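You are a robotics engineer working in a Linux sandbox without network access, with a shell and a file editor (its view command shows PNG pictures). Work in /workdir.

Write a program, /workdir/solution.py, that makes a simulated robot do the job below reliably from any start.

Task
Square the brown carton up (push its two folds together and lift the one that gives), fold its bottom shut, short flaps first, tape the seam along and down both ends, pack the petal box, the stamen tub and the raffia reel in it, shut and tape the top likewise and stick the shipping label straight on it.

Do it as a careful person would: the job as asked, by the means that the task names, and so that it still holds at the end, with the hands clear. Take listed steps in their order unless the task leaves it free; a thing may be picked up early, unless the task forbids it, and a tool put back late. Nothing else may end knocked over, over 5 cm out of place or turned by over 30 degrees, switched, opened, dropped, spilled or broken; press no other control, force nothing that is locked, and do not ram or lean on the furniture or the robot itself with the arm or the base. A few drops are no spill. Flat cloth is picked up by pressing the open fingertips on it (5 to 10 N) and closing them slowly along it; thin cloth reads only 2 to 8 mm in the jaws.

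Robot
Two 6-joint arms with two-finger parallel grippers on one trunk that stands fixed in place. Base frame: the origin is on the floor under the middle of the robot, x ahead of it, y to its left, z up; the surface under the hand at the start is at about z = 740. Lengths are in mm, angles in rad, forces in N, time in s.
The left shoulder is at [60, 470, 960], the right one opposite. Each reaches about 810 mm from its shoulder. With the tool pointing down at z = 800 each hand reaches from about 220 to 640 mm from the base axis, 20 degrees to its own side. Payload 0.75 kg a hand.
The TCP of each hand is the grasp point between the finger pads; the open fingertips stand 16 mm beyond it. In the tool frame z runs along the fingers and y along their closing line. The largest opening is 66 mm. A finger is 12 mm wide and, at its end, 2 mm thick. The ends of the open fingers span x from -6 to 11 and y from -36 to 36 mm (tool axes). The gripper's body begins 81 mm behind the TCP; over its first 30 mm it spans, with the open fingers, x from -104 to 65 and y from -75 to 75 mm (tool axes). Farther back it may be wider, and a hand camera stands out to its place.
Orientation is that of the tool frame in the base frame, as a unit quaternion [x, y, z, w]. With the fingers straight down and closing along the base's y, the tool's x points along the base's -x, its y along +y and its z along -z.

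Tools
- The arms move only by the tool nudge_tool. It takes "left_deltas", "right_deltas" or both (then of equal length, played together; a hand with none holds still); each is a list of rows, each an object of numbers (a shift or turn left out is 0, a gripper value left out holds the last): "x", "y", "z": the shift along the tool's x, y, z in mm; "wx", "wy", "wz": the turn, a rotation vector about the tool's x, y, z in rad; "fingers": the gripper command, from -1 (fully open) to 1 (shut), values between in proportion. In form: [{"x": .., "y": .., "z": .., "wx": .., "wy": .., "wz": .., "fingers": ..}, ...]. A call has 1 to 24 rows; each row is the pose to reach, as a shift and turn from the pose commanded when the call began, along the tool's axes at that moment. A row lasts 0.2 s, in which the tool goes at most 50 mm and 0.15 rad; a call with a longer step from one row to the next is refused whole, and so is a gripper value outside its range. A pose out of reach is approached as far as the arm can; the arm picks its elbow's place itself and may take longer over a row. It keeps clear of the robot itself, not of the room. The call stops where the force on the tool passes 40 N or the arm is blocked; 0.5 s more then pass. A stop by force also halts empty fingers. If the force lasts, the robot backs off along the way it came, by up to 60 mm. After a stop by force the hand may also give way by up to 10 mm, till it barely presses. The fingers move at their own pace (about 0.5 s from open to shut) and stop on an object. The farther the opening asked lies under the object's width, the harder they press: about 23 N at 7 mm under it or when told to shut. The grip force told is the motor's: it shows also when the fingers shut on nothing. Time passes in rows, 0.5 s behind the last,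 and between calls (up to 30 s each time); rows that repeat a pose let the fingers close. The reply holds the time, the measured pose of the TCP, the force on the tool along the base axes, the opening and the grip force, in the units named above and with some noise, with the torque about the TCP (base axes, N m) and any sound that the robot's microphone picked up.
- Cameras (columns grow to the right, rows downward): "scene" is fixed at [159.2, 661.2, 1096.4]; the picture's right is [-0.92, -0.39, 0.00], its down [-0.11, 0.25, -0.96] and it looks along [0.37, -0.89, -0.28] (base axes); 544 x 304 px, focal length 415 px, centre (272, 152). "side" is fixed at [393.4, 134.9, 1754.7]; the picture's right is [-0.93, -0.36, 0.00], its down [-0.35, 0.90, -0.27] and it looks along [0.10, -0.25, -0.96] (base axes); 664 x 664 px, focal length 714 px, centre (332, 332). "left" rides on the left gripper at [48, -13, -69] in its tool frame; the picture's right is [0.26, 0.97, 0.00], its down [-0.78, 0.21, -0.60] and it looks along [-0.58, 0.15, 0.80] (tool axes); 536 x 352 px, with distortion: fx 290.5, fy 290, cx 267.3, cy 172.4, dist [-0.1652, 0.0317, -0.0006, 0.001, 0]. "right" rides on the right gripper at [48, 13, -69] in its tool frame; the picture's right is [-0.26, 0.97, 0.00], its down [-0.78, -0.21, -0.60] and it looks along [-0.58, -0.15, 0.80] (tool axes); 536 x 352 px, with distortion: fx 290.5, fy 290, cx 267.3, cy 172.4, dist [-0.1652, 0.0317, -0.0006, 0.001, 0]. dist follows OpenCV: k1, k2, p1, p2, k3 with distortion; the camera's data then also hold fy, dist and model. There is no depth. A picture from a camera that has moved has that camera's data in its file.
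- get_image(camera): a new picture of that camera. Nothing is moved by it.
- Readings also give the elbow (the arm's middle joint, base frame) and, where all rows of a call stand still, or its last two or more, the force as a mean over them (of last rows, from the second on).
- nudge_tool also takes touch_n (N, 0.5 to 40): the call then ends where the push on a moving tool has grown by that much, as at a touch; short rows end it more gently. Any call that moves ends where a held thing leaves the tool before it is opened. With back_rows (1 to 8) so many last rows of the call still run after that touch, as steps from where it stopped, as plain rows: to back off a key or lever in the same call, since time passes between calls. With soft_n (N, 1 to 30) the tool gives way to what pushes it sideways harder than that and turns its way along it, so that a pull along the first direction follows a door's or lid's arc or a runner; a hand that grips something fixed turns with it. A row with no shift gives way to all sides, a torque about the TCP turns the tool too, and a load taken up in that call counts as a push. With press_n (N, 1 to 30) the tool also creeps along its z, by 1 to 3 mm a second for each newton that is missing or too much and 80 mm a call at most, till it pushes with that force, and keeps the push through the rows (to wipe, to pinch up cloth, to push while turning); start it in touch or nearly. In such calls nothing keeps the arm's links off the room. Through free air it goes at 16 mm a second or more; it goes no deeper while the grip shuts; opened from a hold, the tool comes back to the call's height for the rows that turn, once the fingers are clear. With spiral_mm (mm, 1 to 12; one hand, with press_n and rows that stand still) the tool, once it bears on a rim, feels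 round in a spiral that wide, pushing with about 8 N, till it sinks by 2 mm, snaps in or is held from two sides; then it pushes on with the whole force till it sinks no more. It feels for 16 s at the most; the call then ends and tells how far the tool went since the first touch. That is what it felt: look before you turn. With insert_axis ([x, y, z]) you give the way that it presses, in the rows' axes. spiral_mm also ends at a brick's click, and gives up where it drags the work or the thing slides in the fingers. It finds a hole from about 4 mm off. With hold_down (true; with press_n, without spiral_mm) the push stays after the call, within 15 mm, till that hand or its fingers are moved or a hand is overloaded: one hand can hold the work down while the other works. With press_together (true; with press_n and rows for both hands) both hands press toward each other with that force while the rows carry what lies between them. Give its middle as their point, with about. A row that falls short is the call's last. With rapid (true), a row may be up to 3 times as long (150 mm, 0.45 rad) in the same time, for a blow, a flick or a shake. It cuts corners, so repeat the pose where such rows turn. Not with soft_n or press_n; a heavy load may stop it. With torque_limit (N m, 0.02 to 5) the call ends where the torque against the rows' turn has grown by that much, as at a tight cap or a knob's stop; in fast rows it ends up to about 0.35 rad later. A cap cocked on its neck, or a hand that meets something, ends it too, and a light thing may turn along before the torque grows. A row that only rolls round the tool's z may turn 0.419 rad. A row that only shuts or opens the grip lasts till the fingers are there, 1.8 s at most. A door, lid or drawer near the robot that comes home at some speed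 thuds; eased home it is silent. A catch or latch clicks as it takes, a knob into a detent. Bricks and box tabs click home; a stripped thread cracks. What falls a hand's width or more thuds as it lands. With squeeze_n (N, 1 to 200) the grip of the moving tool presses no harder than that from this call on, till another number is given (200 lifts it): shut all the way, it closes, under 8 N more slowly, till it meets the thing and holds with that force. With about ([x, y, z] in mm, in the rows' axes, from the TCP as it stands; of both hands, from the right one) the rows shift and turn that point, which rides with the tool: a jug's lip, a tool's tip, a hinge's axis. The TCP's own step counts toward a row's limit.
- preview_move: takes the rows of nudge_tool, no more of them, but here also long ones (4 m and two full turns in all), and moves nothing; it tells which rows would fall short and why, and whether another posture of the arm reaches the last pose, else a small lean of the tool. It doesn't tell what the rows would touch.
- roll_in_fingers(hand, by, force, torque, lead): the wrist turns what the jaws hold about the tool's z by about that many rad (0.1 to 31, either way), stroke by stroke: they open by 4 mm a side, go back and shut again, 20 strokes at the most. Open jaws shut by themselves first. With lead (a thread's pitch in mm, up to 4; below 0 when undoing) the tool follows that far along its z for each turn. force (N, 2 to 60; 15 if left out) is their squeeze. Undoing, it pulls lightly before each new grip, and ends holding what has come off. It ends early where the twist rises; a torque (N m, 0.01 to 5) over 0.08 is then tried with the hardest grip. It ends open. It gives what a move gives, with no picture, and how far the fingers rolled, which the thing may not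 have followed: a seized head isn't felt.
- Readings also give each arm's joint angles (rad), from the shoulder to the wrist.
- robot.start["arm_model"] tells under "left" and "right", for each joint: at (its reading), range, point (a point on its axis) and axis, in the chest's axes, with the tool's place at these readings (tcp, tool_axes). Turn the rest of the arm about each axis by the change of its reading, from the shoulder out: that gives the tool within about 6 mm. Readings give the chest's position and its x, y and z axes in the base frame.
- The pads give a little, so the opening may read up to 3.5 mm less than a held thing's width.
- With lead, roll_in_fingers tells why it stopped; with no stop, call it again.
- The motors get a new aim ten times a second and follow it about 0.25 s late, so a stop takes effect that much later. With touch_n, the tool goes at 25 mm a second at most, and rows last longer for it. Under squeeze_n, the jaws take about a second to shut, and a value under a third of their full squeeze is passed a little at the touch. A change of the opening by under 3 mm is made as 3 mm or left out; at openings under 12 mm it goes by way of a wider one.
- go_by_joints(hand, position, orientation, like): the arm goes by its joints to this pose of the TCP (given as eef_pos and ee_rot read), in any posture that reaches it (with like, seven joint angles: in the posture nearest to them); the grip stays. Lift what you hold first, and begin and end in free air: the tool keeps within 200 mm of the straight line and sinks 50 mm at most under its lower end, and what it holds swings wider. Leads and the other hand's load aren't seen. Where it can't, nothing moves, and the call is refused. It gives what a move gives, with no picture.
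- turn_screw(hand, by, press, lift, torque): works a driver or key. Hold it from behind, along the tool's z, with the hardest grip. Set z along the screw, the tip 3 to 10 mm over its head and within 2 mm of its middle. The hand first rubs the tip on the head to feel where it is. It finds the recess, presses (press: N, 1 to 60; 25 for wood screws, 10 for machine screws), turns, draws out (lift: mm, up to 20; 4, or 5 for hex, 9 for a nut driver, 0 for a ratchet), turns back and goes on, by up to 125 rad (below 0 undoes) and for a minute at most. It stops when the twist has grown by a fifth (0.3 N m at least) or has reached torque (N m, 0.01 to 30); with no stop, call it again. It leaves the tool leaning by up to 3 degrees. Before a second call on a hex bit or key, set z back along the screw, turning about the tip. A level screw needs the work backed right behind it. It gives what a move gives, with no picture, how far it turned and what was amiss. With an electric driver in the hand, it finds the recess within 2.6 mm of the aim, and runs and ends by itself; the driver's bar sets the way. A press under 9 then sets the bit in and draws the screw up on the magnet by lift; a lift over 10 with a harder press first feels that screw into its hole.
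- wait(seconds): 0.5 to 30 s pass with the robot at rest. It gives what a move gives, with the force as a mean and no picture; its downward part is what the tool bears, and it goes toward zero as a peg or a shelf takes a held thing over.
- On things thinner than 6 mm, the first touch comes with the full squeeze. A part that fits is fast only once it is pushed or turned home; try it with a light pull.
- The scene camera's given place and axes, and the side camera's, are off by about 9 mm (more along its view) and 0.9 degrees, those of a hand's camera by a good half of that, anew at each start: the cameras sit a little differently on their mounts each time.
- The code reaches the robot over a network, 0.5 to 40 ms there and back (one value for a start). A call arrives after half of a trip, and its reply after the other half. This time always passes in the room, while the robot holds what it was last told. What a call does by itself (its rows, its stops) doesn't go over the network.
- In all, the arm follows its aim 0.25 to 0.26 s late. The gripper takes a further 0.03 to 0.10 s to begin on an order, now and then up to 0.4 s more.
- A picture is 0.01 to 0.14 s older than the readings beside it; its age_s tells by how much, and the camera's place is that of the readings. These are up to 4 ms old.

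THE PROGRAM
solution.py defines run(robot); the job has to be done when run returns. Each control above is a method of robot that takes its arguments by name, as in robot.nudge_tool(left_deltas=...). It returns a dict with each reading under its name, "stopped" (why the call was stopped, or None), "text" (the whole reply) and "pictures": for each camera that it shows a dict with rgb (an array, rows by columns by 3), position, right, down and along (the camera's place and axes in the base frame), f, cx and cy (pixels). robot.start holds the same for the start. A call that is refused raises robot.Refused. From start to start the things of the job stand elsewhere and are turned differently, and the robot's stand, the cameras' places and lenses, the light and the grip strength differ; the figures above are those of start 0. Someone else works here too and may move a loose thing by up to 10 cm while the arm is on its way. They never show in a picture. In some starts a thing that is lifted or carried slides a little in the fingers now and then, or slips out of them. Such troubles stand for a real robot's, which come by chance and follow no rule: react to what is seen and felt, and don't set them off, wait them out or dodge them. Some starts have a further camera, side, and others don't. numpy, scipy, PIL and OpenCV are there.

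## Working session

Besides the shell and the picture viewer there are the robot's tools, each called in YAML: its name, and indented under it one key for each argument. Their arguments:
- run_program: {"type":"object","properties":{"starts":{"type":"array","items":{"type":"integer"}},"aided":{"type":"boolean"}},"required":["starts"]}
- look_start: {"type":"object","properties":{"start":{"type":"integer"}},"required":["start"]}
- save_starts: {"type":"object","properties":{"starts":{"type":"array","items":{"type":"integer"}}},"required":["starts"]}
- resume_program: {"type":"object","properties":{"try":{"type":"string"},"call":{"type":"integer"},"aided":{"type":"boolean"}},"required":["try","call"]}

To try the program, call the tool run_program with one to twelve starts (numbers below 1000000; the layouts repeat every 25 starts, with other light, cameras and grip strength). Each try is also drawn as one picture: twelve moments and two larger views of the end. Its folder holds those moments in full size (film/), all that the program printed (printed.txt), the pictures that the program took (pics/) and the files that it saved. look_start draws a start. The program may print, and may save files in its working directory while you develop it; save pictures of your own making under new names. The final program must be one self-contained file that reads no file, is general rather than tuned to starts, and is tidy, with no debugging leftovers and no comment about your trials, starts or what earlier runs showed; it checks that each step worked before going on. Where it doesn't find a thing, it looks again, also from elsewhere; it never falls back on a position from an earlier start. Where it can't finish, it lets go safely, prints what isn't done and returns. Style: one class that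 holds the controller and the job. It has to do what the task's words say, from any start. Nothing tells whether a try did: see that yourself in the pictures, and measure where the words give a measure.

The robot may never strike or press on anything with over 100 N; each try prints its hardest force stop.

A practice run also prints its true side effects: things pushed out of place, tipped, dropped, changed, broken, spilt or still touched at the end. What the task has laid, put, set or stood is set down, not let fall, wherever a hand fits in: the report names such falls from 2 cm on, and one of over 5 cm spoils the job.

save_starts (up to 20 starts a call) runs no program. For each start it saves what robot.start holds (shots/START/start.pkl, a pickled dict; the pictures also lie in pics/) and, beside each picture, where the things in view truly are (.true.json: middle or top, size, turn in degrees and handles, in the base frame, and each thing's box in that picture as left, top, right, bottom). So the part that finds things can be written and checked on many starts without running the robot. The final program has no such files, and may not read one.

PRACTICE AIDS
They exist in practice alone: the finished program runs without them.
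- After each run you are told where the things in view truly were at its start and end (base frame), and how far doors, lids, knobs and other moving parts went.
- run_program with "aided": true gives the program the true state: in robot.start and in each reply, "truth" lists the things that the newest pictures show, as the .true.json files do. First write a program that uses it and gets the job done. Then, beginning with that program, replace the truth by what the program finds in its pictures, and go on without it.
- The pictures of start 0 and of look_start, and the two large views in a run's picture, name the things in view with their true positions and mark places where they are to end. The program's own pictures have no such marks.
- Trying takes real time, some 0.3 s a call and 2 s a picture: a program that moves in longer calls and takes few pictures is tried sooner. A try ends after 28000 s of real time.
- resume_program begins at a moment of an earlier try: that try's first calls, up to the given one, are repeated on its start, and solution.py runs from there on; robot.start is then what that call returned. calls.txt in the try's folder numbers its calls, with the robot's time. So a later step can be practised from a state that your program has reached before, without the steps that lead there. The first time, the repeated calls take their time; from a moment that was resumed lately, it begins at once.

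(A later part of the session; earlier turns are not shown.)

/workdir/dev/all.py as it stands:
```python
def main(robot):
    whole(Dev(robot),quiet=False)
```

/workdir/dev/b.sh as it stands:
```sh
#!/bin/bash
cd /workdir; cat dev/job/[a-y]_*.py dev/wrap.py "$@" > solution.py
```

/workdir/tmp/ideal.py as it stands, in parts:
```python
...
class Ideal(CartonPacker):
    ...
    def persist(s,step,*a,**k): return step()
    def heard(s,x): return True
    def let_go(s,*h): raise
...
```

```bash
cd /workdir && cat dev/job/i_label.py dev/job/j_job.py; cat dev/wrap.py dev/final.py; sed -n 275,292p dev/job/b_core.py
```

```text
    # ------------------------------------------------------------ labelling

    @staticmethod
    def label_grip(end, yaw, pitch, slant, roll):
        """The left hand's pose with the label's free end, at a place, between fingers that point down by `pitch`."""
        R = tool(yaw + slant, 90 - pitch, roll)
        return by_tip(end + (19 - 7 * abs(sin(slant))) * rz(yaw)[:, 0], R)

    def label_ways(self, *grip):
        """The left hand's ways to the label and out of the feeder with it, and down onto the carton."""
        x, y, yaw = self.things['label']

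        def at_feeder(back, rise):
            return self.label_grip(vec(x, y, TABLE + 74 + rise) - (57 + back) * rz(yaw)[:, 0], yaw, 15, *grip)

        def on_carton(back, rise):
            return self.label_grip(self.on_box(LABEL_PLACE + (-57 - back, 0, rise), DOWN)[0], self.box[2], 22, *grip)

        return ([at_feeder(*station) for station in ((45, 150), (45, 0), (0, 0), (25, 6), (45, 22), (55, 150))],
                [on_carton(*station) for station in ((-20, 115), (-20, 72), (-20, 56), (-12, 42), (-5, 28), (-1, 15), (0, 6), (26, 9), (45, 30), (60, 120))])

    def best_label_grip(self):
        """The fingers' slant and roll on the label that leave the arm most reach and room."""
        def worth(grip):
            take, lay = self.label_ways(*grip)
            room = self.room(np.concatenate([self.arm_balls('left', *pose) for pose in take[1:5]])[4:], np.array([*self.carton_prisms(), *PLATFORM]))
            return min(self.ease('left', take + lay, USUAL) / 0.25, room / 20, 1) - abs(grip[0]) / 200

        return max(itertools.product((0, -15, 15, -30), (90, -90)), key=worth)

    def dab(self, x, y):
        """The right hand's shut fingertips press on a spot of the label and stay there."""
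        def at(rise):
            return self.on_box(*by_tip(LABEL_PLACE + (x, y, rise), tool(120, 20)), SHUT)

        self.push['right'] = np.zeros(3)
        p, R = self.aim['right']
        if p[2] > self.rim + 80:
            self.travel('right', *at(110)[:2])
        else:
            self.move(right=(p + 22 * UP, R))
        self.settle(3, right=at(18))
        self.bear('right', -8 * UP)
        self.move(right=at(1), step=6)

    def label(self):
        """The left hand lays the label on a long flap, along the seam, and the right one presses it down."""
        self.park('right')
        self.find('left', 'label')
        grip = self.best_label_grip()
        log(' label grip', grip)
        take, lay = self.label_ways(*grip)
        self.travel('left', *take[0])
        self.move(left=(*take[1], jaws(34)))
        self.settle(1.5, left=take[1])
        for short in (0, 3, 6):
            self.set_grip('left', jaws(34))
            self.move(left=(take[2][0] + short * unit(take[1][0] - take[2][0]), take[2][1]), step=10)
            self.set_grip('left', SHUT)
            if not self.holds('left', 2):
                break
        self.move(left=take[3:], step=12)
        self.move(left=lay[0], step=25)
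        self.settle(1, left=lay[1])
        self.move(left=lay[2:7], step=6)
        self.dab(30, 0)
        self.set_grip('left', jaws(8))
        self.move(left=lay[7:9], step=6)
        self.move(left=lay[9])
        self.anchor('left')
        self.park('left')
        for x, y in ((0, 0), (-38, 0), (-42, 24), (0, 24), (42, 24), (42, -24), (0, -24), (-42, -24)):
            self.dab(x, y)
        self.back_off('right', 0, None, 130)
        self.park('right')
        self.check_label()

    def check_label(self):
        """Makes sure that the label lies on the carton's top, in line with its edges."""
        middle, solids = self.on_box(LABEL_PLACE, DOWN)[0], THINGS['label'].solids - 75 * UP
        views = [self.look_from('left', middle + place, middle) for place in (vec(-90, 90, 240), vec(-20, 170, 220))]
        self.park('left')
        at = self.measure(views, 'white', lambda at: middle[2] * UP + vec(*at[:2], 0) + solids @ rz(at[2]).T,
                          np.r_[middle[:2], self.box[2]], (15, 15, 8))
        log(' label', None if at is None else at - np.r_[middle[:2], self.box[2]])
        if at is None or abs(at[2] - self.box[2]) > 8:
            raise RuntimeError('the label does not lie straight on the carton')

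    # ------------------------------------------------------------ the job

    def steps(self):
        """The job's steps, each with its parts."""
        def again(step, look=None):
            return functools.partial(self.persist, step, look)

        return [('find the things', [again(self.calibrate), again(self.survey), again(self.clear_goods, self.find_goods)]),
                ('square the carton up', [again(self.square, self.find_tube)]),
                ('fold its bottom shut', [again(self.stand_up, self.find_fallen_tube), again(self.stiffen), again(self.fold_shut)]),
                ('tape its bottom', [self.tape]),
                ('pack the goods', [self.turn_over, self.pack]),
                ('fold its top shut', [again(self.fold_shut)]),
                ('tape its top', [self.tape]),
                ('stick the label on', [again(self.label)])]

    def do_job(self):
        steps = self.steps()
        try:
            while steps:
                for part in steps[0][1]:
                    part()
                steps.pop(0)
        except RuntimeError as why:
            self.let_go(*HANDS)
            print(f'Stopped because {why}. Not done: {", ".join(name for name, _ in steps)}.')


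# ======================================================== dev wrapper (not in the final program)
import pickle, builtins, traceback, os, time
np.set_printoptions(precision=1, suppress=True, linewidth=170)
def log(*a):
    with open('out.txt','a') as f: builtins.print(*a,file=f)
def I(v): return ','.join(str(int(round(x))) for x in np.ravel(v))
class Dev(CartonPacker):
    verbose=False
    def __init__(s,robot):
        s.n=0; s.truth={}; s.has=list(robot.start['pictures']); s.note(robot.start); CartonPacker.__init__(s,robot)
    def note(s,r):
        for t in r.get('truth',[]): s.truth[t['name']]=t; t['n']=s.n
    def save(s):
        d={k:v for k,v in s.__dict__.items() if k not in('robot','reading')}; d['reading']={k:v for k,v in s.reading.items() if k!='pictures'}
        pickle.dump(d,open(f'state{s.n}.pkl','wb'))
    def call(s,name,**kw):
        r=CartonPacker.call(s,name,**kw); s.n+=1; s.note(r)
        extra=[l for l in r['text'].split('\n') if l and not l.startswith(('left_','right_','chest','time_s','stops so far','taken')) and 'allow a turn' not in l]
        if extra: log('  TEXT',s.n,[l[:150] for l in extra])
        return r
    def show(s,hands=HANDS,more=''):
        o=f'[{s.n}]'
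        for h in hands:
            p,R=s.pose(h); o+=f" {h[0]} p={I(p)} e={I(p-s.aim[h][0])} F={I(s.force(h))}"+(f" w={s.opening(h):.1f}" if s.reading[h+'_gripper_force']>1 and s.opening(h)>0.5 else '')
        log(o,more)
    def move(s,left=None,right=None,**kw):
        try: CartonPacker.move(s,left,right,**kw)
        except RuntimeError: s.show(); raise
        s.save()
        if s.verbose: s.show([h for h,w in zip(HANDS,(left,right)) if w is not None])
    def travel(s,*a,**k):
        CartonPacker.travel(s,*a,**k); s.save()
    def view(s,hand):
        v=CartonPacker.view(s,hand); v['n']=s.n; s.save()
        pickle.dump(dict(reading=s.reading,error=s.error,tone=s.table_tone,truth=s.truth),open(f'view{s.n}.pkl','wb'))
        return v
    def look(s,cam,name=None):
        pic=s.call('get_image',camera=cam)['pictures'][cam]; s.save()
        if name: cv2.imwrite(f'{name}.png',pic['rgb'][:,:,::-1])
    def angles(s):
        T={k[13:]:t for k,t in s.truth.items() if k.startswith('brown carton') and t.get('n',0)>=s.n-2}
        g=lambda n:(f"{T[n]['now']:.0f}" if n in T else '?')
        w=[T[k]['now'] if k!='back wall' else 180-T[k]['now'] for k in('left wall','right wall','back wall') if k in T]
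        t=T.get('')
        return ' '.join(['w',I(w[:1]),'B',*[g(k+' bottom flap') for k in ('front','back','left','right')],'T',*[g(k+' top flap') for k in ('front','back','left','right')],f"({I(t['centre'])} {t['yaw']:.0f} {t['tilt']})" if t else ''])
def resume(robot,run,n):
    import glob
    d=Dev.__new__(Dev); d.__dict__.update(pickle.load(open(glob.glob(f'/workdir/runs/{run}*/state{n}.pkl')[0],'rb'))); d.robot=robot
    return d
def run(robot):
    try: main(robot)
    except Exception as e: log('TRACE',repr(e),*[f'\n   {f.name}: {f.line[:110]}' for f in traceback.extract_tb(e.__traceback__)[1:] if f.name not in('move','rows','stations','call','travel')][-4:])
def _probe(s,name=None,cam='side'):
    s.look(cam if cam in s.has else 'scene',name or f'p{s.n}'); s.show(HANDS,s.angles())
Dev.probe=_probe; Dev.has=('scene','side')
def true_gun(s):
    t=s.truth['red tape gun']; return vec(*(vec(*t['centre'][:2])+rz(t['yaw'])[:2,:2]@(44,14.7)-s.offset),t['yaw'])
def _gun(s):
    t=s.truth['red tape gun']; p,R=s.pose('right'); o=np.r_[s.offset,0]
    h=(vec(*t['handles'][0])-o-p)@R@GUN_IN_HAND; v=(vec(*t['centre'])-t['handles'][0])@R@GUN_IN_HAND
    tw=heading(v)-np.degrees(np.arctan2(18,94)); pv=np.degrees(np.arctan2(-v[2],v[0])); rol=h+ry(pv)@rz(tw)@vec(236,-31,0)
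    w=(p+R@GUN_IN_HAND@rol-vec(*s.box[:2],s.rim))@rz(s.box[2])
    return f"t={s.reading['time_s']:.0f} gun h={I(h-vec(-46,-5.4,2))} tw={tw:.0f} pv={pv:.0f} roller={I(w)}"+('' if t.get('n',0)>=s.n-1 else ' STALE')
def _gprobe(s,cam='side'):
    s.look(cam if cam in s.has else 'scene',f'p{s.n}'); s.show(HANDS,_gun(s)+' '+s.angles().split('T')[1])
Dev.gprobe=_gprobe; Dev.offset=vec(-2.2,-2.8)

def brief(s):
    """truth of what is in the newest pictures, against what the program believes"""
    o=s.angles()
    for n in list(GOODS)+['shipping label','red tape gun']:
        t=s.truth.get(n)
        if t and t.get('n',0)>=s.n-2: o+=f" | {n.split()[-1]} {I(t['centre'])} {t['yaw']:.0f}"+(f" tilt {t['tilt']}" if t['tilt'] else '')
    return o
def whole(d,first=0,last=99,quiet=True):
    if quiet: Dev.probe=Dev.gprobe=lambda s,*a,**k:None
    for k,step in enumerate(f for _,fs in d.steps() for f in fs):
        if first<=k<=last:
            try: step()
            finally:
                n=d.n; d.save(); d.look('side' if 'side' in d.has else 'scene',f'p{n}'); log(f"== {k} {(step.args[0] if hasattr(step,'args') else step).__name__} [{n}] t={d.reading['time_s']:.0f}",brief(d))
"""builds the final program: the job without logs and probes"""
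import glob,re,sys
src=''.join(open(f).read() for f in sorted(glob.glob('/workdir/dev/job/[a-y]_*.py')))
src=src.replace("\n    def probe(self):\n        pass\n","")
src=re.sub(r"^ *(log\(.*\)|self\.g?probe\(\))\n","",src,flags=re.M)
src=src.rstrip('\n')+'\n\n\ndef run(robot):\n    CartonPacker(robot).do_job()\n'
assert not re.search(r'\blog\(|probe|traceback',src.replace('np.log(','')),re.findall(r'.*(?:\blog\(|probe|traceback).*',src)
compile(src,'solution.py','exec')
open(sys.argv[1] if sys.argv[1:] else '/workdir/solution.py','w').write(src)
        for _ in range(4):
            self.anchor(*goals)
            if all(np.linalg.norm(self.aim[hand][0] - goal[0]) < within for hand, goal in goals.items()):
                return
            self.move(**goals, step=10)

    def back_off(self, hand, distance, grip=None, rise=0.0):
        """Lets go and draws the hand back along its fingers, then up."""
        self.push[hand] = np.zeros(3)
        p, R = self.aim[hand]
        p = p - distance * R[:, 2]
        self.move(**{hand: [(None, None, grip)] * (0 if grip is None else 3) + [(p, R), self.within_reach(hand, p + rise * UP, R)]}, step=20)
        self.anchor(hand)

    def let_go(self, *hands):
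        """After a mishap: sets down what the hands hold and takes them away."""
        for hand in hands:
            self.push[hand] = np.zeros(3)
```

```bash
cd /workdir && sed -i 's/    def heard(s,x): return True/    def tape_ran(s): return True/' tmp/ideal.py && bash dev/b.sh dev/all.py && nproc && time python3 tmp/ideal.py 1 2>&1 | cut -c1-330
```

```text
2
0 446,-135 672,-559,-13 DET hover<press_short_flap:0.15 pick<stow:0.15 shift<clear_goods:0.15 shift<pack_next:0.15 shove<place_box:0.15
1 410,-135 626,-611,0 DET pick<stow:0.15 shove<place_box:0.15
2 410,-135 545,-615,0 DET pick<stow:0.15 shove<place_box:0.15
3 446,-135 604,-555,0 DET hover<press_short_flap:0.15 pick<stow:0.15 shove<place_box:0.15
4 410,-135 591,-591,0 DET pick<stow:0.15 shove<place_box:0.15
5 410,-135 562,-616,-14 DET pick<stow:0.15 shift<clear_goods:0.15 shove<place_box:0.15
6 450,-135 609,-599,0 DET hover<press_short_flap:0.15 pick<stow:0.15 shove<place_box:0.15
7 410,-135 514,-539,-7 DET pick<stow:0.15 shove<place_box:0.15
8 410,-135 505,-596,0 DET pick<stow:0.15 shove<place_box:0.15
9 410,-135 543,-436,0 DET shove<place_box:0.15
10 410,-135 554,-504,0 DET pick<stow:0.15 shove<place_box:0.15
11 450,-135 626,-450,0 DET hover<press_short_flap:0.15 pick<stow:0.15 shove<place_box:0.15
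12 410,-135 586,-481,0 DET pick<stow:0.15 shift<clear_goods:0.15 shift<pack_next:0.15 shove<place_box:0.15
13 410,-135 594,-489,0 DET pick<stow:0.15 shove<place_box:0.15
14 410,-135 557,-556,0 DET pick<stow:0.15 shove<place_box:0.15
15 450,-135 610,-605,0 DET hover<press_short_flap:0.15 pick<stow:0.15 shove<place_box:0.15
16 410,-135 513,-609,0 DET pick<stow:0.15 shove<place_box:0.15
17 450,-135 617,-546,0 DET hover<press_short_flap:0.15 pick<stow:0.15 shift<pack_next:0.15 shove<place_box:0.15
18 410,-135 498,-618,0 DET pick<stow:0.15 shove<place_box:0.15
19 410,-135 495,-565,0 DET pick<stow:0.15 shove<place_box:0.15
20 410,-135 599,-601,0 DET pick<stow:0.15 shove<place_box:0.15
21 410,-135 509,-542,10 DET pick<stow:0.15 shove<place_box:0.15
22 410,-135 504,-404,0 DET shove<place_box:0.15
23 450,-135 641,-594,0 DET hover<press_short_flap:0.15 pick<stow:0.15 shift<clear_goods:0.15 shift<pack_next:0.15 shove<place_box:0.15
24 410,-135 545,-507,0 DET pick<stow:0.15 shove<place_box:0.15
real	1m46.509s
user	1m46.433s
sys	0m0.070s
```

run_program:
  starts: [213,214,216,218,220,221,222,224,205,209,215,204]
  aided: true

```text
start 213: the program ran to its end; ended at 1 s after 1 calls; force stops 0; side effects: none; picture: runs/124_start213/film.png
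truly, at the start (base frame, mm): brown carton middle [485.0, -89.0, 742.0], turned -86.0 degrees; petal box middle [368.0, 180.0, 760.0], turned -25.0 degrees; brown carton inside top [440.0, -92.0, 828.0], turned -86.0 degrees; stamen tub middle [475.0, 215.0, 769.0], turned -90.0 degrees; raffia reel middle [480.0, 82.0, 765.0], turned -98.0 degrees; shipping label middle [585.0, 125.0, 815.0], turned -53.0 degrees; brown carton front bottom flap middle [391.0, -95.0, 742.0], turned to 0.0 degrees (shut 90.0, open 0.0); brown carton left bottom flap middle [392.0, -60.0, 749.0], turned to 0.0 degrees (shut 90.0, open 0.0); brown carton back bottom flap middle [402.0, -265.0, 752.0], turned to 0.0 degrees (shut 90.0, open 0.0); brown carton left wall middle [482.0, -54.0, 749.0], turned to 2.0 degrees (shut 90.0, open 0.0); brown carton back wall middle [496.0, -259.0, 752.0], turned to 178.0 degrees (shut 90.0, open 0.0); brown carton right bottom flap middle [408.0, -300.0, 745.0], turned to -0.0 degrees (shut 90.0, open 0.0); brown carton right wall middle [498.0, -294.0, 745.0], turned to 2.0 degrees (shut 90.0, open 0.0); brown carton front top flap middle [578.0, -83.0, 742.0], turned to 0.0 degrees (shut 90.0, open 0.0); brown carton left top flap middle [572.0, -48.0, 749.0], turned to 0.0 degrees (shut 90.0, open 0.0); brown carton back top flap middle [589.0, -252.0, 752.0], turned to 0.0 degrees (shut 90.0, open 0.0)
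truly, at the end (base frame, mm): brown carton middle [485.0, -89.0, 742.0], turned -86.0 degrees; petal box middle [368.0, 180.0, 760.0], turned -25.0 degrees; brown carton inside top [440.0, -92.0, 828.0], turned -86.0 degrees; stamen tub middle [475.0, 215.0, 769.0], turned -90.0 degrees; raffia reel middle [480.0, 82.0, 765.0], turned -98.0 degrees; shipping label middle [585.0, 125.0, 815.0], turned -53.0 degrees; brown carton front bottom flap middle [391.0, -95.0, 742.0], turned to 0.0 degrees (shut 90.0, open 0.0); brown carton left bottom flap middle [392.0, -60.0, 749.0], turned to 0.0 degrees (shut 90.0, open 0.0); brown carton back bottom flap middle [402.0, -265.0, 752.0], turned to 0.0 degrees (shut 90.0, open 0.0); brown carton left wall middle [482.0, -54.0, 749.0], turned to 2.0 degrees (shut 90.0, open 0.0); brown carton back wall middle [496.0, -259.0, 752.0], turned to 178.0 degrees (shut 90.0, open 0.0); brown carton right bottom flap middle [408.0, -300.0, 745.0], turned to -0.0 degrees (shut 90.0, open 0.0); brown carton right wall middle [498.0, -294.0, 745.0], turned to 2.0 degrees (shut 90.0, open 0.0); brown carton front top flap middle [578.0, -83.0, 742.0], turned to 0.0 degrees (shut 90.0, open 0.0); brown carton left top flap middle [572.0, -48.0, 749.0], turned to 0.0 degrees (shut 90.0, open 0.0); brown carton back top flap middle [589.0, -252.0, 752.0], turned to 0.0 degrees (shut 90.0, open 0.0)
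truly, parts that move: brown carton front bottom flap turns from 90 (shut) to 0 (open) degrees: 0 at the start, 0 to 0 on the way, 0 at the end; brown carton left bottom flap turns from 90 (shut) to 0 (open) degrees: 0 at the start, 0 to 0 on the way, 0 at the end; brown carton back bottom flap turns from 90 (shut) to 0 (open) degrees: 0 at the start, 0 to 0 on the way, 0 at the end; brown carton left wall turns from 90 (shut) to 0 (open) degrees: 2 at the start, 2 to 2 on the way, 2 at the end; brown carton back wall turns from 90 (shut) to 0 (open) degrees: 178 at the start, 178 to 178 on the way, 178 at the end; brown carton right bottom flap turns from 90 (shut) to 0 (open) degrees: -0 at the start, -0 to -0 on the way, -0 at the end; brown carton right wall turns from 90 (shut) to 0 (open) degrees: 2 at the start, 2 to 2 on the way, 2 at the end; brown carton front top flap turns from 90 (shut) to 0 (open) degrees: 0 at the start, 0 to 0 on the way, 0 at the end

start 214: the program ran to its end; ended at 1 s after 1 calls; force stops 0; side effects: none; picture: runs/124_start214/film.png
truly, at the start (base frame, mm): brown carton middle [447.0, -156.0, 742.0], turned -87.0 degrees; petal box middle [325.0, 169.0, 760.0], turned 121.0 degrees; brown carton inside top [403.0, -158.0, 828.0], turned -87.0 degrees; stamen tub middle [452.0, 214.0, 769.0], turned -97.0 degrees; raffia reel middle [452.0, 108.0, 765.0], turned -62.0 degrees; shipping label middle [578.0, 133.0, 815.0], turned -98.0 degrees; brown carton left bottom flap middle [356.0, -125.0, 749.0], turned to 0.0 degrees (shut 90.0, open 0.0); brown carton front bottom flap middle [353.0, -160.0, 742.0], turned to 0.0 degrees (shut 90.0, open 0.0); brown carton left wall middle [446.0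, -121.0, 749.0], turned to 2.0 degrees (shut 90.0, open 0.0); brown carton back bottom flap middle [361.0, -330.0, 752.0], turned to 0.0 degrees (shut 90.0, open 0.0); label feeder middle [604.0, 130.0, 777.0], turned -98.0 degrees; brown carton back wall middle [455.0, -326.0, 752.0], turned to 178.0 degrees (shut 90.0, open 0.0); brown carton right bottom flap middle [366.0, -365.0, 745.0], turned to -0.0 degrees (shut 90.0, open 0.0); brown carton left top flap middle [536.0, -117.0, 749.0], turned to 0.0 degrees (shut 90.0, open 0.0); brown carton front top flap middle [541.0, -152.0, 742.0], turned to 0.0 degrees (shut 90.0, open 0.0); brown carton back top flap middle [548.0, -322.0, 752.0], turned to 0.0 degrees (shut 90.0, open 0.0)
truly, at the end (base frame, mm): brown carton middle [447.0, -156.0, 742.0], turned -87.0 degrees; petal box middle [325.0, 169.0, 760.0], turned 121.0 degrees; brown carton inside top [403.0, -158.0, 828.0], turned -87.0 degrees; stamen tub middle [452.0, 214.0, 769.0], turned -97.0 degrees; raffia reel middle [452.0, 108.0, 765.0], turned -62.0 degrees; shipping label middle [578.0, 133.0, 815.0], turned -98.0 degrees; brown carton left bottom flap middle [356.0, -125.0, 749.0], turned to 0.0 degrees (shut 90.0, open 0.0); brown carton front bottom flap middle [353.0, -160.0, 742.0], turned to 0.0 degrees (shut 90.0, open 0.0); brown carton left wall middle [446.0, -121.0, 749.0], turned to 2.0 degrees (shut 90.0, open 0.0); brown carton back bottom flap middle [361.0, -330.0, 752.0], turned to 0.0 degrees (shut 90.0, open 0.0); brown carton back wall middle [455.0, -326.0, 752.0], turned to 178.0 degrees (shut 90.0, open 0.0); brown carton right bottom flap middle [366.0, -365.0, 745.0], turned to -0.0 degrees (shut 90.0, open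 0.0); brown carton left top flap middle [536.0, -117.0, 749.0], turned to 0.0 degrees (shut 90.0, open 0.0); brown carton front top flap middle [541.0, -152.0, 742.0], turned to 0.0 degrees (shut 90.0, open 0.0); brown carton back top flap middle [548.0, -322.0, 752.0], turned to 0.0 degrees (shut 90.0, open 0.0)
truly, parts that move: brown carton left bottom flap turns from 90 (shut) to 0 (open) degrees: 0 at the start, 0 to 0 on the way, 0 at the end; brown carton front bottom flap turns from 90 (shut) to 0 (open) degrees: 0 at the start, 0 to 0 on the way, 0 at the end; brown carton left wall turns from 90 (shut) to 0 (open) degrees: 2 at the start, 2 to 2 on the way, 2 at the end; brown carton back bottom flap turns from 90 (shut) to 0 (open) degrees: 0 at the start, 0 to 0 on the way, 0 at the end; brown carton back wall turns from 90 (shut) to 0 (open) degrees: 178 at the start, 178 to 178 on the way, 178 at the end; brown carton right bottom flap turns from 90 (shut) to 0 (open) degrees: -0 at the start, -0 to -0 on the way, -0 at the end; brown carton left top flap turns from 90 (shut) to 0 (open) degrees: 0 at the start, 0 to 0 on the way, 0 at the end; brown carton front top flap turns from 90 (shut) to 0 (open) degrees: 0 at the start, 0 to 0 on the way, 0 at the end

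start 216: the program ran to its end; ended at 2 s after 1 calls; force stops 0; side effects: none; picture: runs/124_start216/film.png
truly, at the start (base frame, mm): brown carton middle [403.0, -209.0, 742.0], turned -60.0 degrees; petal box middle [317.0, 122.0, 760.0], turned 140.0 degrees; brown carton inside top [365.0, -231.0, 828.0], turned -60.0 degrees; stamen tub middle [433.0, 101.0, 769.0], turned -90.0 degrees; raffia reel middle [391.0, -3.0, 765.0], turned -89.0 degrees; shipping label middle [515.0, 60.0, 815.0], turned -89.0 degrees; brown carton left bottom flap middle [308.0, -223.0, 749.0], turned to 0.0 degrees (shut 90.0, open 0.0); brown carton front bottom flap middle [322.0, -256.0, 742.0], turned to 0.0 degrees (shut 90.0, open 0.0); brown carton left wall middle [386.0, -178.0, 749.0], turned to 2.0 degrees (shut 90.0, open 0.0); brown carton back bottom flap middle [407.0, -403.0, 752.0], turned to 0.0 degrees (shut 90.0, open 0.0); brown carton back wall middle [489.0, -356.0, 752.0], turned to 178.0 degrees (shut 90.0, open 0.0); brown carton left top flap middle [463.0, -133.0, 749.0], turned to 0.0 degrees (shut 90.0, open 0.0); brown carton front top flap middle [484.0, -162.0, 742.0], turned to 0.0 degrees (shut 90.0, open 0.0); label feeder middle [541.0, 60.0, 777.0], turned -89.0 degrees; brown carton back top flap middle [570.0, -308.0, 752.0], turned to 0.0 degrees (shut 90.0, open 0.0)
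truly, at the end (base frame, mm): brown carton middle [403.0, -209.0, 742.0], turned -60.0 degrees; petal box middle [317.0, 122.0, 760.0], turned 140.0 degrees; brown carton inside top [365.0, -231.0, 828.0], turned -60.0 degrees; stamen tub middle [433.0, 101.0, 769.0], turned -90.0 degrees; raffia reel middle [391.0, -3.0, 765.0], turned -89.0 degrees; shipping label middle [515.0, 60.0, 815.0], turned -89.0 degrees; brown carton left bottom flap middle [308.0, -223.0, 749.0], turned to 0.0 degrees (shut 90.0, open 0.0); brown carton front bottom flap middle [322.0, -256.0, 742.0], turned to 0.0 degrees (shut 90.0, open 0.0); brown carton left wall middle [386.0, -178.0, 749.0], turned to 2.0 degrees (shut 90.0, open 0.0); brown carton back bottom flap middle [407.0, -403.0, 752.0], turned to 0.0 degrees (shut 90.0, open 0.0); brown carton back wall middle [489.0, -356.0, 752.0], turned to 178.0 degrees (shut 90.0, open 0.0); brown carton left top flap middle [463.0, -133.0, 749.0], turned to 0.0 degrees (shut 90.0, open 0.0); brown carton front top flap middle [484.0, -162.0, 742.0], turned to 0.0 degrees (shut 90.0, open 0.0); brown carton back top flap middle [570.0, -308.0, 752.0], turned to 0.0 degrees (shut 90.0, open 0.0)
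truly, parts that move: brown carton left bottom flap turns from 90 (shut) to 0 (open) degrees: 0 at the start, 0 to 0 on the way, 0 at the end; brown carton front bottom flap turns from 90 (shut) to 0 (open) degrees: 0 at the start, 0 to 0 on the way, 0 at the end; brown carton left wall turns from 90 (shut) to 0 (open) degrees: 2 at the start, 2 to 2 on the way, 2 at the end; brown carton back bottom flap turns from 90 (shut) to 0 (open) degrees: 0 at the start, 0 to 0 on the way, 0 at the end; brown carton back wall turns from 90 (shut) to 0 (open) degrees: 178 at the start, 178 to 178 on the way, 178 at the end; brown carton left top flap turns from 90 (shut) to 0 (open) degrees: 0 at the start, 0 to 0 on the way, 0 at the end; brown carton front top flap turns from 90 (shut) to 0 (open) degrees: 0 at the start, 0 to 0 on the way, 0 at the end; brown carton back top flap turns from 90 (shut) to 0 (open) degrees: 0 at the start, 0 to 0 on the way, 0 at the end

start 218: the program ran to its end; ended at 1 s after 1 calls; force stops 0; side effects: none; picture: runs/124_start218/film.png
truly, at the start (base frame, mm): brown carton middle [388.0, -218.0, 742.0], turned -90.0 degrees; petal box middle [321.0, 102.0, 760.0], turned -147.0 degrees; brown carton inside top [344.0, -218.0, 828.0], turned -90.0 degrees; stamen tub middle [401.0, 213.0, 769.0], turned -102.0 degrees; raffia reel middle [427.0, 90.0, 765.0], turned -92.0 degrees; shipping label middle [503.0, 118.0, 815.0], turned -88.0 degrees; brown carton left bottom flap middle [298.0, -182.0, 749.0], turned to 0.0 degrees (shut 90.0, open 0.0); brown carton left wall middle [388.0, -183.0, 749.0], turned to 2.0 degrees (shut 90.0, open 0.0); brown carton front bottom flap middle [294.0, -218.0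, 742.0], turned to 0.0 degrees (shut 90.0, open 0.0); brown carton left top flap middle [478.0, -184.0, 749.0], turned to 0.0 degrees (shut 90.0, open 0.0); brown carton front top flap middle [482.0, -219.0, 742.0], turned to 0.0 degrees (shut 90.0, open 0.0); brown carton back bottom flap middle [293.0, -387.0, 752.0], turned to 0.0 degrees (shut 90.0, open 0.0); label feeder middle [528.0, 119.0, 777.0], turned -88.0 degrees; brown carton back wall middle [387.0, -388.0, 752.0], turned to 178.0 degrees (shut 90.0, open 0.0); brown carton back top flap middle [481.0, -389.0, 752.0], turned to 0.0 degrees (shut 90.0, open 0.0)
truly, at the end (base frame, mm): brown carton middle [388.0, -218.0, 742.0], turned -90.0 degrees; petal box middle [321.0, 102.0, 760.0], turned -147.0 degrees; brown carton inside top [344.0, -218.0, 828.0], turned -90.0 degrees; stamen tub middle [401.0, 213.0, 769.0], turned -102.0 degrees; raffia reel middle [427.0, 90.0, 765.0], turned -92.0 degrees; shipping label middle [503.0, 118.0, 815.0], turned -88.0 degrees; brown carton left bottom flap middle [298.0, -182.0, 749.0], turned to 0.0 degrees (shut 90.0, open 0.0); brown carton left wall middle [388.0, -183.0, 749.0], turned to 2.0 degrees (shut 90.0, open 0.0); brown carton front bottom flap middle [294.0, -218.0, 742.0], turned to 0.0 degrees (shut 90.0, open 0.0); brown carton left top flap middle [478.0, -184.0, 749.0], turned to 0.0 degrees (shut 90.0, open 0.0); brown carton front top flap middle [482.0, -219.0, 742.0], turned to 0.0 degrees (shut 90.0, open 0.0); brown carton back bottom flap middle [293.0, -387.0, 752.0], turned to 0.0 degrees (shut 90.0, open 0.0); brown carton back wall middle [387.0, -388.0, 752.0], turned to 178.0 degrees (shut 90.0, open 0.0); brown carton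 back top flap middle [481.0, -389.0, 752.0], turned to 0.0 degrees (shut 90.0, open 0.0)
truly, parts that move: brown carton left bottom flap turns from 90 (shut) to 0 (open) degrees: 0 at the start, 0 to 0 on the way, 0 at the end; brown carton left wall turns from 90 (shut) to 0 (open) degrees: 2 at the start, 2 to 2 on the way, 2 at the end; brown carton front bottom flap turns from 90 (shut) to 0 (open) degrees: 0 at the start, 0 to 0 on the way, 0 at the end; brown carton left top flap turns from 90 (shut) to 0 (open) degrees: 0 at the start, 0 to 0 on the way, 0 at the end; brown carton front top flap turns from 90 (shut) to 0 (open) degrees: 0 at the start, 0 to 0 on the way, 0 at the end; brown carton back bottom flap turns from 90 (shut) to 0 (open) degrees: 0 at the start, 0 to 0 on the way, 0 at the end; brown carton back wall turns from 90 (shut) to 0 (open) degrees: 178 at the start, 178 to 178 on the way, 178 at the end; brown carton back top flap turns from 90 (shut) to 0 (open) degrees: 0 at the start, 0 to 0 on the way, 0 at the end

start 220: the program ran to its end; ended at 1 s after 1 calls; force stops 0; side effects: none; picture: runs/124_start220/film.png
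truly, at the start (base frame, mm): brown carton middle [489.0, -201.0, 742.0], turned -79.0 degrees; petal box middle [418.0, 42.0, 760.0], turned -170.0 degrees; brown carton inside top [445.0, -209.0, 828.0], turned -79.0 degrees; stamen tub middle [502.0, 157.0, 769.0], turned -113.0 degrees; raffia reel middle [532.0, 41.0, 765.0], turned -78.0 degrees; shipping label middle [636.0, 147.0, 815.0], turned -108.0 degrees; brown carton left bottom flap middle [394.0, -183.0, 749.0], turned to 0.0 degrees (shut 90.0, open 0.0); brown carton front bottom flap middle [397.0, -218.0, 742.0], turned to 0.0 degrees (shut 90.0, open 0.0); brown carton left wall middle [482.0, -166.0, 749.0], turned to 2.0 degrees (shut 90.0, open 0.0); brown carton back bottom flap middle [428.0, -385.0, 752.0], turned to 0.0 degrees (shut 90.0, open 0.0); brown carton back wall middle [520.0, -368.0, 752.0], turned to 178.0 degrees (shut 90.0, open 0.0); brown carton left top flap middle [571.0, -149.0, 749.0], turned to 0.0 degrees (shut 90.0, open 0.0); brown carton front top flap middle [581.0, -183.0, 742.0], turned to 0.0 degrees (shut 90.0, open 0.0); brown carton back top flap middle [612.0, -350.0, 752.0], turned to 0.0 degrees (shut 90.0, open 0.0); brown carton right top flap middle [615.0, -385.0, 745.0], turned to -0.0 degrees (shut 90.0, open 0.0); label feeder middle [661.0, 139.0, 777.0], turned -108.0 degrees
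truly, at the end (base frame, mm): brown carton middle [489.0, -201.0, 742.0], turned -79.0 degrees; petal box middle [418.0, 42.0, 760.0], turned -170.0 degrees; brown carton inside top [445.0, -209.0, 828.0], turned -79.0 degrees; stamen tub middle [502.0, 157.0, 769.0], turned -113.0 degrees; raffia reel middle [532.0, 41.0, 765.0], turned -78.0 degrees; shipping label middle [636.0, 147.0, 815.0], turned -108.0 degrees; brown carton left bottom flap middle [394.0, -183.0, 749.0], turned to 0.0 degrees (shut 90.0, open 0.0); brown carton front bottom flap middle [397.0, -218.0, 742.0], turned to 0.0 degrees (shut 90.0, open 0.0); brown carton left wall middle [482.0, -166.0, 749.0], turned to 2.0 degrees (shut 90.0, open 0.0); brown carton back bottom flap middle [428.0, -385.0, 752.0], turned to 0.0 degrees (shut 90.0, open 0.0); brown carton back wall middle [520.0, -368.0, 752.0], turned to 178.0 degrees (shut 90.0, open 0.0); brown carton left top flap middle [571.0, -149.0, 749.0], turned to 0.0 degrees (shut 90.0, open 0.0); brown carton front top flap middle [581.0, -183.0, 742.0], turned to 0.0 degrees (shut 90.0, open 0.0); brown carton back top flap middle [612.0, -350.0, 752.0], turned to 0.0 degrees (shut 90.0, open 0.0); brown carton right top flap middle [615.0, -385.0, 745.0], turned to -0.0 degrees (shut 90.0, open 0.0)
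truly, parts that move: brown carton left bottom flap turns from 90 (shut) to 0 (open) degrees: 0 at the start, 0 to 0 on the way, 0 at the end; brown carton front bottom flap turns from 90 (shut) to 0 (open) degrees: 0 at the start, 0 to 0 on the way, 0 at the end; brown carton left wall turns from 90 (shut) to 0 (open) degrees: 2 at the start, 2 to 2 on the way, 2 at the end; brown carton back bottom flap turns from 90 (shut) to 0 (open) degrees: 0 at the start, 0 to 0 on the way, 0 at the end; brown carton back wall turns from 90 (shut) to 0 (open) degrees: 178 at the start, 178 to 178 on the way, 178 at the end; brown carton left top flap turns from 90 (shut) to 0 (open) degrees: 0 at the start, 0 to 0 on the way, 0 at the end; brown carton front top flap turns from 90 (shut) to 0 (open) degrees: 0 at the start, 0 to 0 on the way, 0 at the end; brown carton back top flap turns from 90 (shut) to 0 (open) degrees: 0 at the start, 0 to 0 on the way, 0 at the end

start 221: the program ran to its end; ended at 2 s after 1 calls; force stops 0; side effects: none; picture: runs/124_start221/film.png
truly, at the start (base frame, mm): brown carton middle [452.0, -134.0, 742.0], turned -65.0 degrees; petal box middle [323.0, 82.0, 760.0], turned -92.0 degrees; brown carton inside top [411.0, -153.0, 828.0], turned -65.0 degrees; stamen tub middle [422.0, 165.0, 769.0], turned -99.0 degrees; raffia reel middle [426.0, 85.0, 765.0], turned -104.0 degrees; shipping label middle [525.0, 128.0, 815.0], turned -103.0 degrees; brown carton left bottom flap middle [355.0, -140.0, 749.0], turned to 0.0 degrees (shut 90.0, open 0.0); brown carton front bottom flap middle [367.0, -174.0, 742.0], turned to 0.0 degrees (shut 90.0, open 0.0); label feeder middle [551.0, 122.0, 777.0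], turned -103.0 degrees; brown carton left wall middle [437.0, -102.0, 749.0], turned to 2.0 degrees (shut 90.0, open 0.0); brown carton back bottom flap middle [438.0, -328.0, 752.0], turned to 0.0 degrees (shut 90.0, open 0.0); brown carton back wall middle [523.0, -289.0, 752.0], turned to 178.0 degrees (shut 90.0, open 0.0); brown carton left top flap middle [519.0, -65.0, 749.0], turned to 0.0 degrees (shut 90.0, open 0.0); brown carton front top flap middle [537.0, -95.0, 742.0], turned to 0.0 degrees (shut 90.0, open 0.0); brown carton back top flap middle [608.0, -249.0, 752.0], turned to 0.0 degrees (shut 90.0, open 0.0)
truly, at the end (base frame, mm): brown carton middle [452.0, -134.0, 742.0], turned -65.0 degrees; petal box middle [323.0, 82.0, 760.0], turned -92.0 degrees; brown carton inside top [411.0, -153.0, 828.0], turned -65.0 degrees; stamen tub middle [422.0, 165.0, 769.0], turned -99.0 degrees; raffia reel middle [426.0, 85.0, 765.0], turned -104.0 degrees; shipping label middle [525.0, 128.0, 815.0], turned -103.0 degrees; brown carton left bottom flap middle [355.0, -140.0, 749.0], turned to 0.0 degrees (shut 90.0, open 0.0); brown carton front bottom flap middle [367.0, -174.0, 742.0], turned to 0.0 degrees (shut 90.0, open 0.0); brown carton left wall middle [437.0, -102.0, 749.0], turned to 2.0 degrees (shut 90.0, open 0.0); brown carton back bottom flap middle [438.0, -328.0, 752.0], turned to 0.0 degrees (shut 90.0, open 0.0); brown carton back wall middle [523.0, -289.0, 752.0], turned to 178.0 degrees (shut 90.0, open 0.0); brown carton left top flap middle [519.0, -65.0, 749.0], turned to 0.0 degrees (shut 90.0, open 0.0); brown carton front top flap middle [537.0, -95.0, 742.0], turned to 0.0 degrees (shut 90.0, open 0.0); brown carton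 back top flap middle [608.0, -249.0, 752.0], turned to 0.0 degrees (shut 90.0, open 0.0)
truly, parts that move: brown carton left bottom flap turns from 90 (shut) to 0 (open) degrees: 0 at the start, 0 to 0 on the way, 0 at the end; brown carton front bottom flap turns from 90 (shut) to 0 (open) degrees: 0 at the start, 0 to 0 on the way, 0 at the end; brown carton left wall turns from 90 (shut) to 0 (open) degrees: 2 at the start, 2 to 2 on the way, 2 at the end; brown carton back bottom flap turns from 90 (shut) to 0 (open) degrees: 0 at the start, 0 to 0 on the way, 0 at the end; brown carton back wall turns from 90 (shut) to 0 (open) degrees: 178 at the start, 178 to 178 on the way, 178 at the end; brown carton left top flap turns from 90 (shut) to 0 (open) degrees: 0 at the start, 0 to 0 on the way, 0 at the end; brown carton front top flap turns from 90 (shut) to 0 (open) degrees: 0 at the start, 0 to 0 on the way, 0 at the end; brown carton back top flap turns from 90 (shut) to 0 (open) degrees: 0 at the start, 0 to 0 on the way, 0 at the end

start 222: the program ran to its end; ended at 1 s after 1 calls; force stops 0; side effects: none; picture: runs/124_start222/film.png
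truly, at the start (base frame, mm): brown carton middle [435.0, -15.0, 742.0], turned -90.0 degrees; petal box middle [327.0, 303.0, 760.0], turned -109.0 degrees; brown carton inside top [390.0, -15.0, 828.0], turned -90.0 degrees; stamen tub middle [425.0, 315.0, 769.0], turned -90.0 degrees; raffia reel middle [425.0, 215.0, 765.0], turned -90.0 degrees; shipping label middle [549.0, 255.0, 815.0], turned -90.0 degrees; brown carton front bottom flap middle [341.0, -15.0, 742.0], turned to 0.0 degrees (shut 90.0, open 0.0); brown carton left bottom flap middle [345.0, 20.0, 749.0], turned to 0.0 degrees (shut 90.0, open 0.0); brown carton back bottom flap middle [341.0, -185.0, 752.0], turned to 0.0 degrees (shut 90.0, open 0.0); brown carton left wall middle [435.0, 20.0, 749.0], turned to 2.0 degrees (shut 90.0, open 0.0); brown carton back wall middle [435.0, -185.0, 752.0], turned to 178.0 degrees (shut 90.0, open 0.0); brown carton front top flap middle [529.0, -15.0, 742.0], turned to 0.0 degrees (shut 90.0, open 0.0); brown carton left top flap middle [525.0, 20.0, 749.0], turned to 0.0 degrees (shut 90.0, open 0.0); brown carton back top flap middle [529.0, -185.0, 752.0], turned to 0.0 degrees (shut 90.0, open 0.0); label feeder middle [575.0, 255.0, 777.0], turned -90.0 degrees; red tape gun middle [460.0, -420.0, 769.0], turned 0.0 degrees
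truly, at the end (base frame, mm): brown carton middle [435.0, -15.0, 742.0], turned -90.0 degrees; petal box middle [327.0, 303.0, 760.0], turned -109.0 degrees; brown carton inside top [390.0, -15.0, 828.0], turned -90.0 degrees; stamen tub middle [425.0, 315.0, 769.0], turned -90.0 degrees; raffia reel middle [425.0, 215.0, 765.0], turned -90.0 degrees; shipping label middle [549.0, 255.0, 815.0], turned -90.0 degrees; brown carton front bottom flap middle [341.0, -15.0, 742.0], turned to 0.0 degrees (shut 90.0, open 0.0); brown carton left bottom flap middle [345.0, 20.0, 749.0], turned to 0.0 degrees (shut 90.0, open 0.0); brown carton back bottom flap middle [341.0, -185.0, 752.0], turned to 0.0 degrees (shut 90.0, open 0.0); brown carton left wall middle [435.0, 20.0, 749.0], turned to 2.0 degrees (shut 90.0, open 0.0); brown carton back wall middle [435.0, -185.0, 752.0], turned to 178.0 degrees (shut 90.0, open 0.0); brown carton front top flap middle [529.0, -15.0, 742.0], turned to 0.0 degrees (shut 90.0, open 0.0); brown carton left top flap middle [525.0, 20.0, 749.0], turned to 0.0 degrees (shut 90.0, open 0.0); brown carton back top flap middle [529.0, -185.0, 752.0], turned to 0.0 degrees (shut 90.0, open 0.0); red tape gun middle [460.0, -420.0, 769.0], turned 0.0 degrees; label feeder middle [575.0, 255.0, 777.0], turned -90.0 degrees
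truly, parts that move: brown carton front bottom flap turns from 90 (shut) to 0 (open) degrees: 0 at the start, 0 to 0 on the way, 0 at the end; brown carton left bottom flap turns from 90 (shut) to 0 (open) degrees: 0 at the start, 0 to 0 on the way, 0 at the end; brown carton back bottom flap turns from 90 (shut) to 0 (open) degrees: 0 at the start, 0 to 0 on the way, 0 at the end; brown carton left wall turns from 90 (shut) to 0 (open) degrees: 2 at the start, 2 to 2 on the way, 2 at the end; brown carton back wall turns from 90 (shut) to 0 (open) degrees: 178 at the start, 178 to 178 on the way, 178 at the end; brown carton front top flap turns from 90 (shut) to 0 (open) degrees: 0 at the start, 0 to 0 on the way, 0 at the end; brown carton left top flap turns from 90 (shut) to 0 (open) degrees: 0 at the start, 0 to 0 on the way, 0 at the end; brown carton back top flap turns from 90 (shut) to 0 (open) degrees: 0 at the start, 0 to 0 on the way, 0 at the end

start 224: the program ran to its end; ended at 2 s after 1 calls; force stops 0; side effects: none; picture: runs/124_start224/film.png
truly, at the start (base frame, mm): brown carton middle [435.0, -108.0, 742.0], turned -82.0 degrees; petal box middle [359.0, 204.0, 760.0], turned -75.0 degrees; brown carton inside top [391.0, -114.0, 828.0], turned -82.0 degrees; stamen tub middle [497.0, 254.0, 769.0], turned -88.0 degrees; raffia reel middle [448.0, 132.0, 765.0], turned -106.0 degrees; shipping label middle [586.0, 195.0, 815.0], turned -96.0 degrees; brown carton left bottom flap middle [342.0, -85.0, 749.0], turned to 0.0 degrees (shut 90.0, open 0.0); brown carton front bottom flap middle [342.0, -120.0, 742.0], turned to 0.0 degrees (shut 90.0, open 0.0); brown carton left wall middle [431.0, -73.0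, 749.0], turned to 2.0 degrees (shut 90.0, open 0.0); brown carton back bottom flap middle [365.0, -288.0, 752.0], turned to 0.0 degrees (shut 90.0, open 0.0); brown carton right bottom flap middle [374.0, -323.0, 745.0], turned to -0.0 degrees (shut 90.0, open 0.0); brown carton back wall middle [458.0, -276.0, 752.0], turned to 178.0 degrees (shut 90.0, open 0.0); brown carton left top flap middle [520.0, -61.0, 749.0], turned to 0.0 degrees (shut 90.0, open 0.0); brown carton front top flap middle [528.0, -95.0, 742.0], turned to 0.0 degrees (shut 90.0, open 0.0)
truly, at the end (base frame, mm): brown carton middle [435.0, -108.0, 742.0], turned -82.0 degrees; petal box middle [359.0, 204.0, 760.0], turned -75.0 degrees; brown carton inside top [391.0, -114.0, 828.0], turned -82.0 degrees; stamen tub middle [497.0, 254.0, 769.0], turned -88.0 degrees; raffia reel middle [448.0, 132.0, 765.0], turned -106.0 degrees; shipping label middle [586.0, 195.0, 815.0], turned -96.0 degrees; brown carton left bottom flap middle [342.0, -85.0, 749.0], turned to 0.0 degrees (shut 90.0, open 0.0); brown carton front bottom flap middle [342.0, -120.0, 742.0], turned to 0.0 degrees (shut 90.0, open 0.0); brown carton left wall middle [431.0, -73.0, 749.0], turned to 2.0 degrees (shut 90.0, open 0.0); brown carton back bottom flap middle [365.0, -288.0, 752.0], turned to 0.0 degrees (shut 90.0, open 0.0); brown carton right bottom flap middle [374.0, -323.0, 745.0], turned to -0.0 degrees (shut 90.0, open 0.0); brown carton back wall middle [458.0, -276.0, 752.0], turned to 178.0 degrees (shut 90.0, open 0.0); brown carton left top flap middle [520.0, -61.0, 749.0], turned to 0.0 degrees (shut 90.0, open 0.0); brown carton front top flap middle [528.0, -95.0, 742.0], turned to 0.0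 degrees (shut 90.0, open 0.0)
truly, parts that move: brown carton left bottom flap turns from 90 (shut) to 0 (open) degrees: 0 at the start, 0 to 0 on the way, 0 at the end; brown carton front bottom flap turns from 90 (shut) to 0 (open) degrees: 0 at the start, 0 to 0 on the way, 0 at the end; brown carton left wall turns from 90 (shut) to 0 (open) degrees: 2 at the start, 2 to 2 on the way, 2 at the end; brown carton back bottom flap turns from 90 (shut) to 0 (open) degrees: 0 at the start, 0 to 0 on the way, 0 at the end; brown carton right bottom flap turns from 90 (shut) to 0 (open) degrees: -0 at the start, -0 to -0 on the way, -0 at the end; brown carton back wall turns from 90 (shut) to 0 (open) degrees: 178 at the start, 178 to 178 on the way, 178 at the end; brown carton left top flap turns from 90 (shut) to 0 (open) degrees: 0 at the start, 0 to 0 on the way, 0 at the end; brown carton front top flap turns from 90 (shut) to 0 (open) degrees: 0 at the start, 0 to 0 on the way, 0 at the end

start 205: the program ran to its end; ended at 2 s after 1 calls; force stops 0; side effects: none; picture: runs/124_start205/film.png
truly, at the start (base frame, mm): brown carton middle [434.0, -282.0, 742.0], turned -63.0 degrees; petal box middle [373.0, 84.0, 760.0], turned -75.0 degrees; brown carton inside top [395.0, -302.0, 828.0], turned -63.0 degrees; stamen tub middle [506.0, 104.0, 769.0], turned -87.0 degrees; raffia reel middle [495.0, 5.0, 765.0], turned -96.0 degrees; shipping label middle [590.0, 54.0, 815.0], turned -89.0 degrees; brown carton left bottom flap middle [338.0, -291.0, 749.0], turned to 0.0 degrees (shut 90.0, open 0.0); brown carton front bottom flap middle [351.0, -324.0, 742.0], turned to 0.0 degrees (shut 90.0, open 0.0); brown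 carton left wall middle [419.0, -250.0, 749.0], turned to 2.0 degrees (shut 90.0, open 0.0); brown carton left top flap middle [499.0, -210.0, 749.0], turned to 0.0 degrees (shut 90.0, open 0.0); brown carton front top flap middle [518.0, -240.0, 742.0], turned to 0.0 degrees (shut 90.0, open 0.0); brown carton back bottom flap middle [427.0, -476.0, 752.0], turned to 0.0 degrees (shut 90.0, open 0.0); brown carton back wall middle [511.0, -434.0, 752.0], turned to 178.0 degrees (shut 90.0, open 0.0); brown carton back top flap middle [595.0, -391.0, 752.0], turned to 0.0 degrees (shut 90.0, open 0.0); brown carton right top flap middle [607.0, -424.0, 745.0], turned to -0.0 degrees (shut 90.0, open 0.0)
truly, at the end (base frame, mm): brown carton middle [434.0, -282.0, 742.0], turned -63.0 degrees; petal box middle [373.0, 84.0, 760.0], turned -75.0 degrees; brown carton inside top [395.0, -302.0, 828.0], turned -63.0 degrees; stamen tub middle [506.0, 104.0, 769.0], turned -87.0 degrees; raffia reel middle [495.0, 5.0, 765.0], turned -96.0 degrees; shipping label middle [590.0, 54.0, 815.0], turned -89.0 degrees; brown carton left bottom flap middle [338.0, -291.0, 749.0], turned to 0.0 degrees (shut 90.0, open 0.0); brown carton front bottom flap middle [351.0, -324.0, 742.0], turned to 0.0 degrees (shut 90.0, open 0.0); brown carton left wall middle [419.0, -250.0, 749.0], turned to 2.0 degrees (shut 90.0, open 0.0); brown carton left top flap middle [499.0, -210.0, 749.0], turned to 0.0 degrees (shut 90.0, open 0.0); brown carton front top flap middle [518.0, -240.0, 742.0], turned to 0.0 degrees (shut 90.0, open 0.0); brown carton back bottom flap middle [427.0, -476.0, 752.0], turned to 0.0 degrees (shut 90.0, open 0.0); brown carton back wall middle [511.0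, -434.0, 752.0], turned to 178.0 degrees (shut 90.0, open 0.0); brown carton back top flap middle [595.0, -391.0, 752.0], turned to 0.0 degrees (shut 90.0, open 0.0); brown carton right top flap middle [607.0, -424.0, 745.0], turned to -0.0 degrees (shut 90.0, open 0.0)
truly, parts that move: brown carton left bottom flap turns from 90 (shut) to 0 (open) degrees: 0 at the start, 0 to 0 on the way, 0 at the end; brown carton front bottom flap turns from 90 (shut) to 0 (open) degrees: 0 at the start, 0 to 0 on the way, 0 at the end; brown carton left wall turns from 90 (shut) to 0 (open) degrees: 2 at the start, 2 to 2 on the way, 2 at the end; brown carton left top flap turns from 90 (shut) to 0 (open) degrees: 0 at the start, 0 to 0 on the way, 0 at the end; brown carton front top flap turns from 90 (shut) to 0 (open) degrees: 0 at the start, 0 to 0 on the way, 0 at the end; brown carton back bottom flap turns from 90 (shut) to 0 (open) degrees: 0 at the start, 0 to 0 on the way, 0 at the end; brown carton back wall turns from 90 (shut) to 0 (open) degrees: 178 at the start, 178 to 178 on the way, 178 at the end; brown carton back top flap turns from 90 (shut) to 0 (open) degrees: 0 at the start, 0 to 0 on the way, 0 at the end

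start 209: the program ran to its end; ended at 1 s after 1 calls; force stops 0; side effects: none; picture: runs/124_start209/film.png
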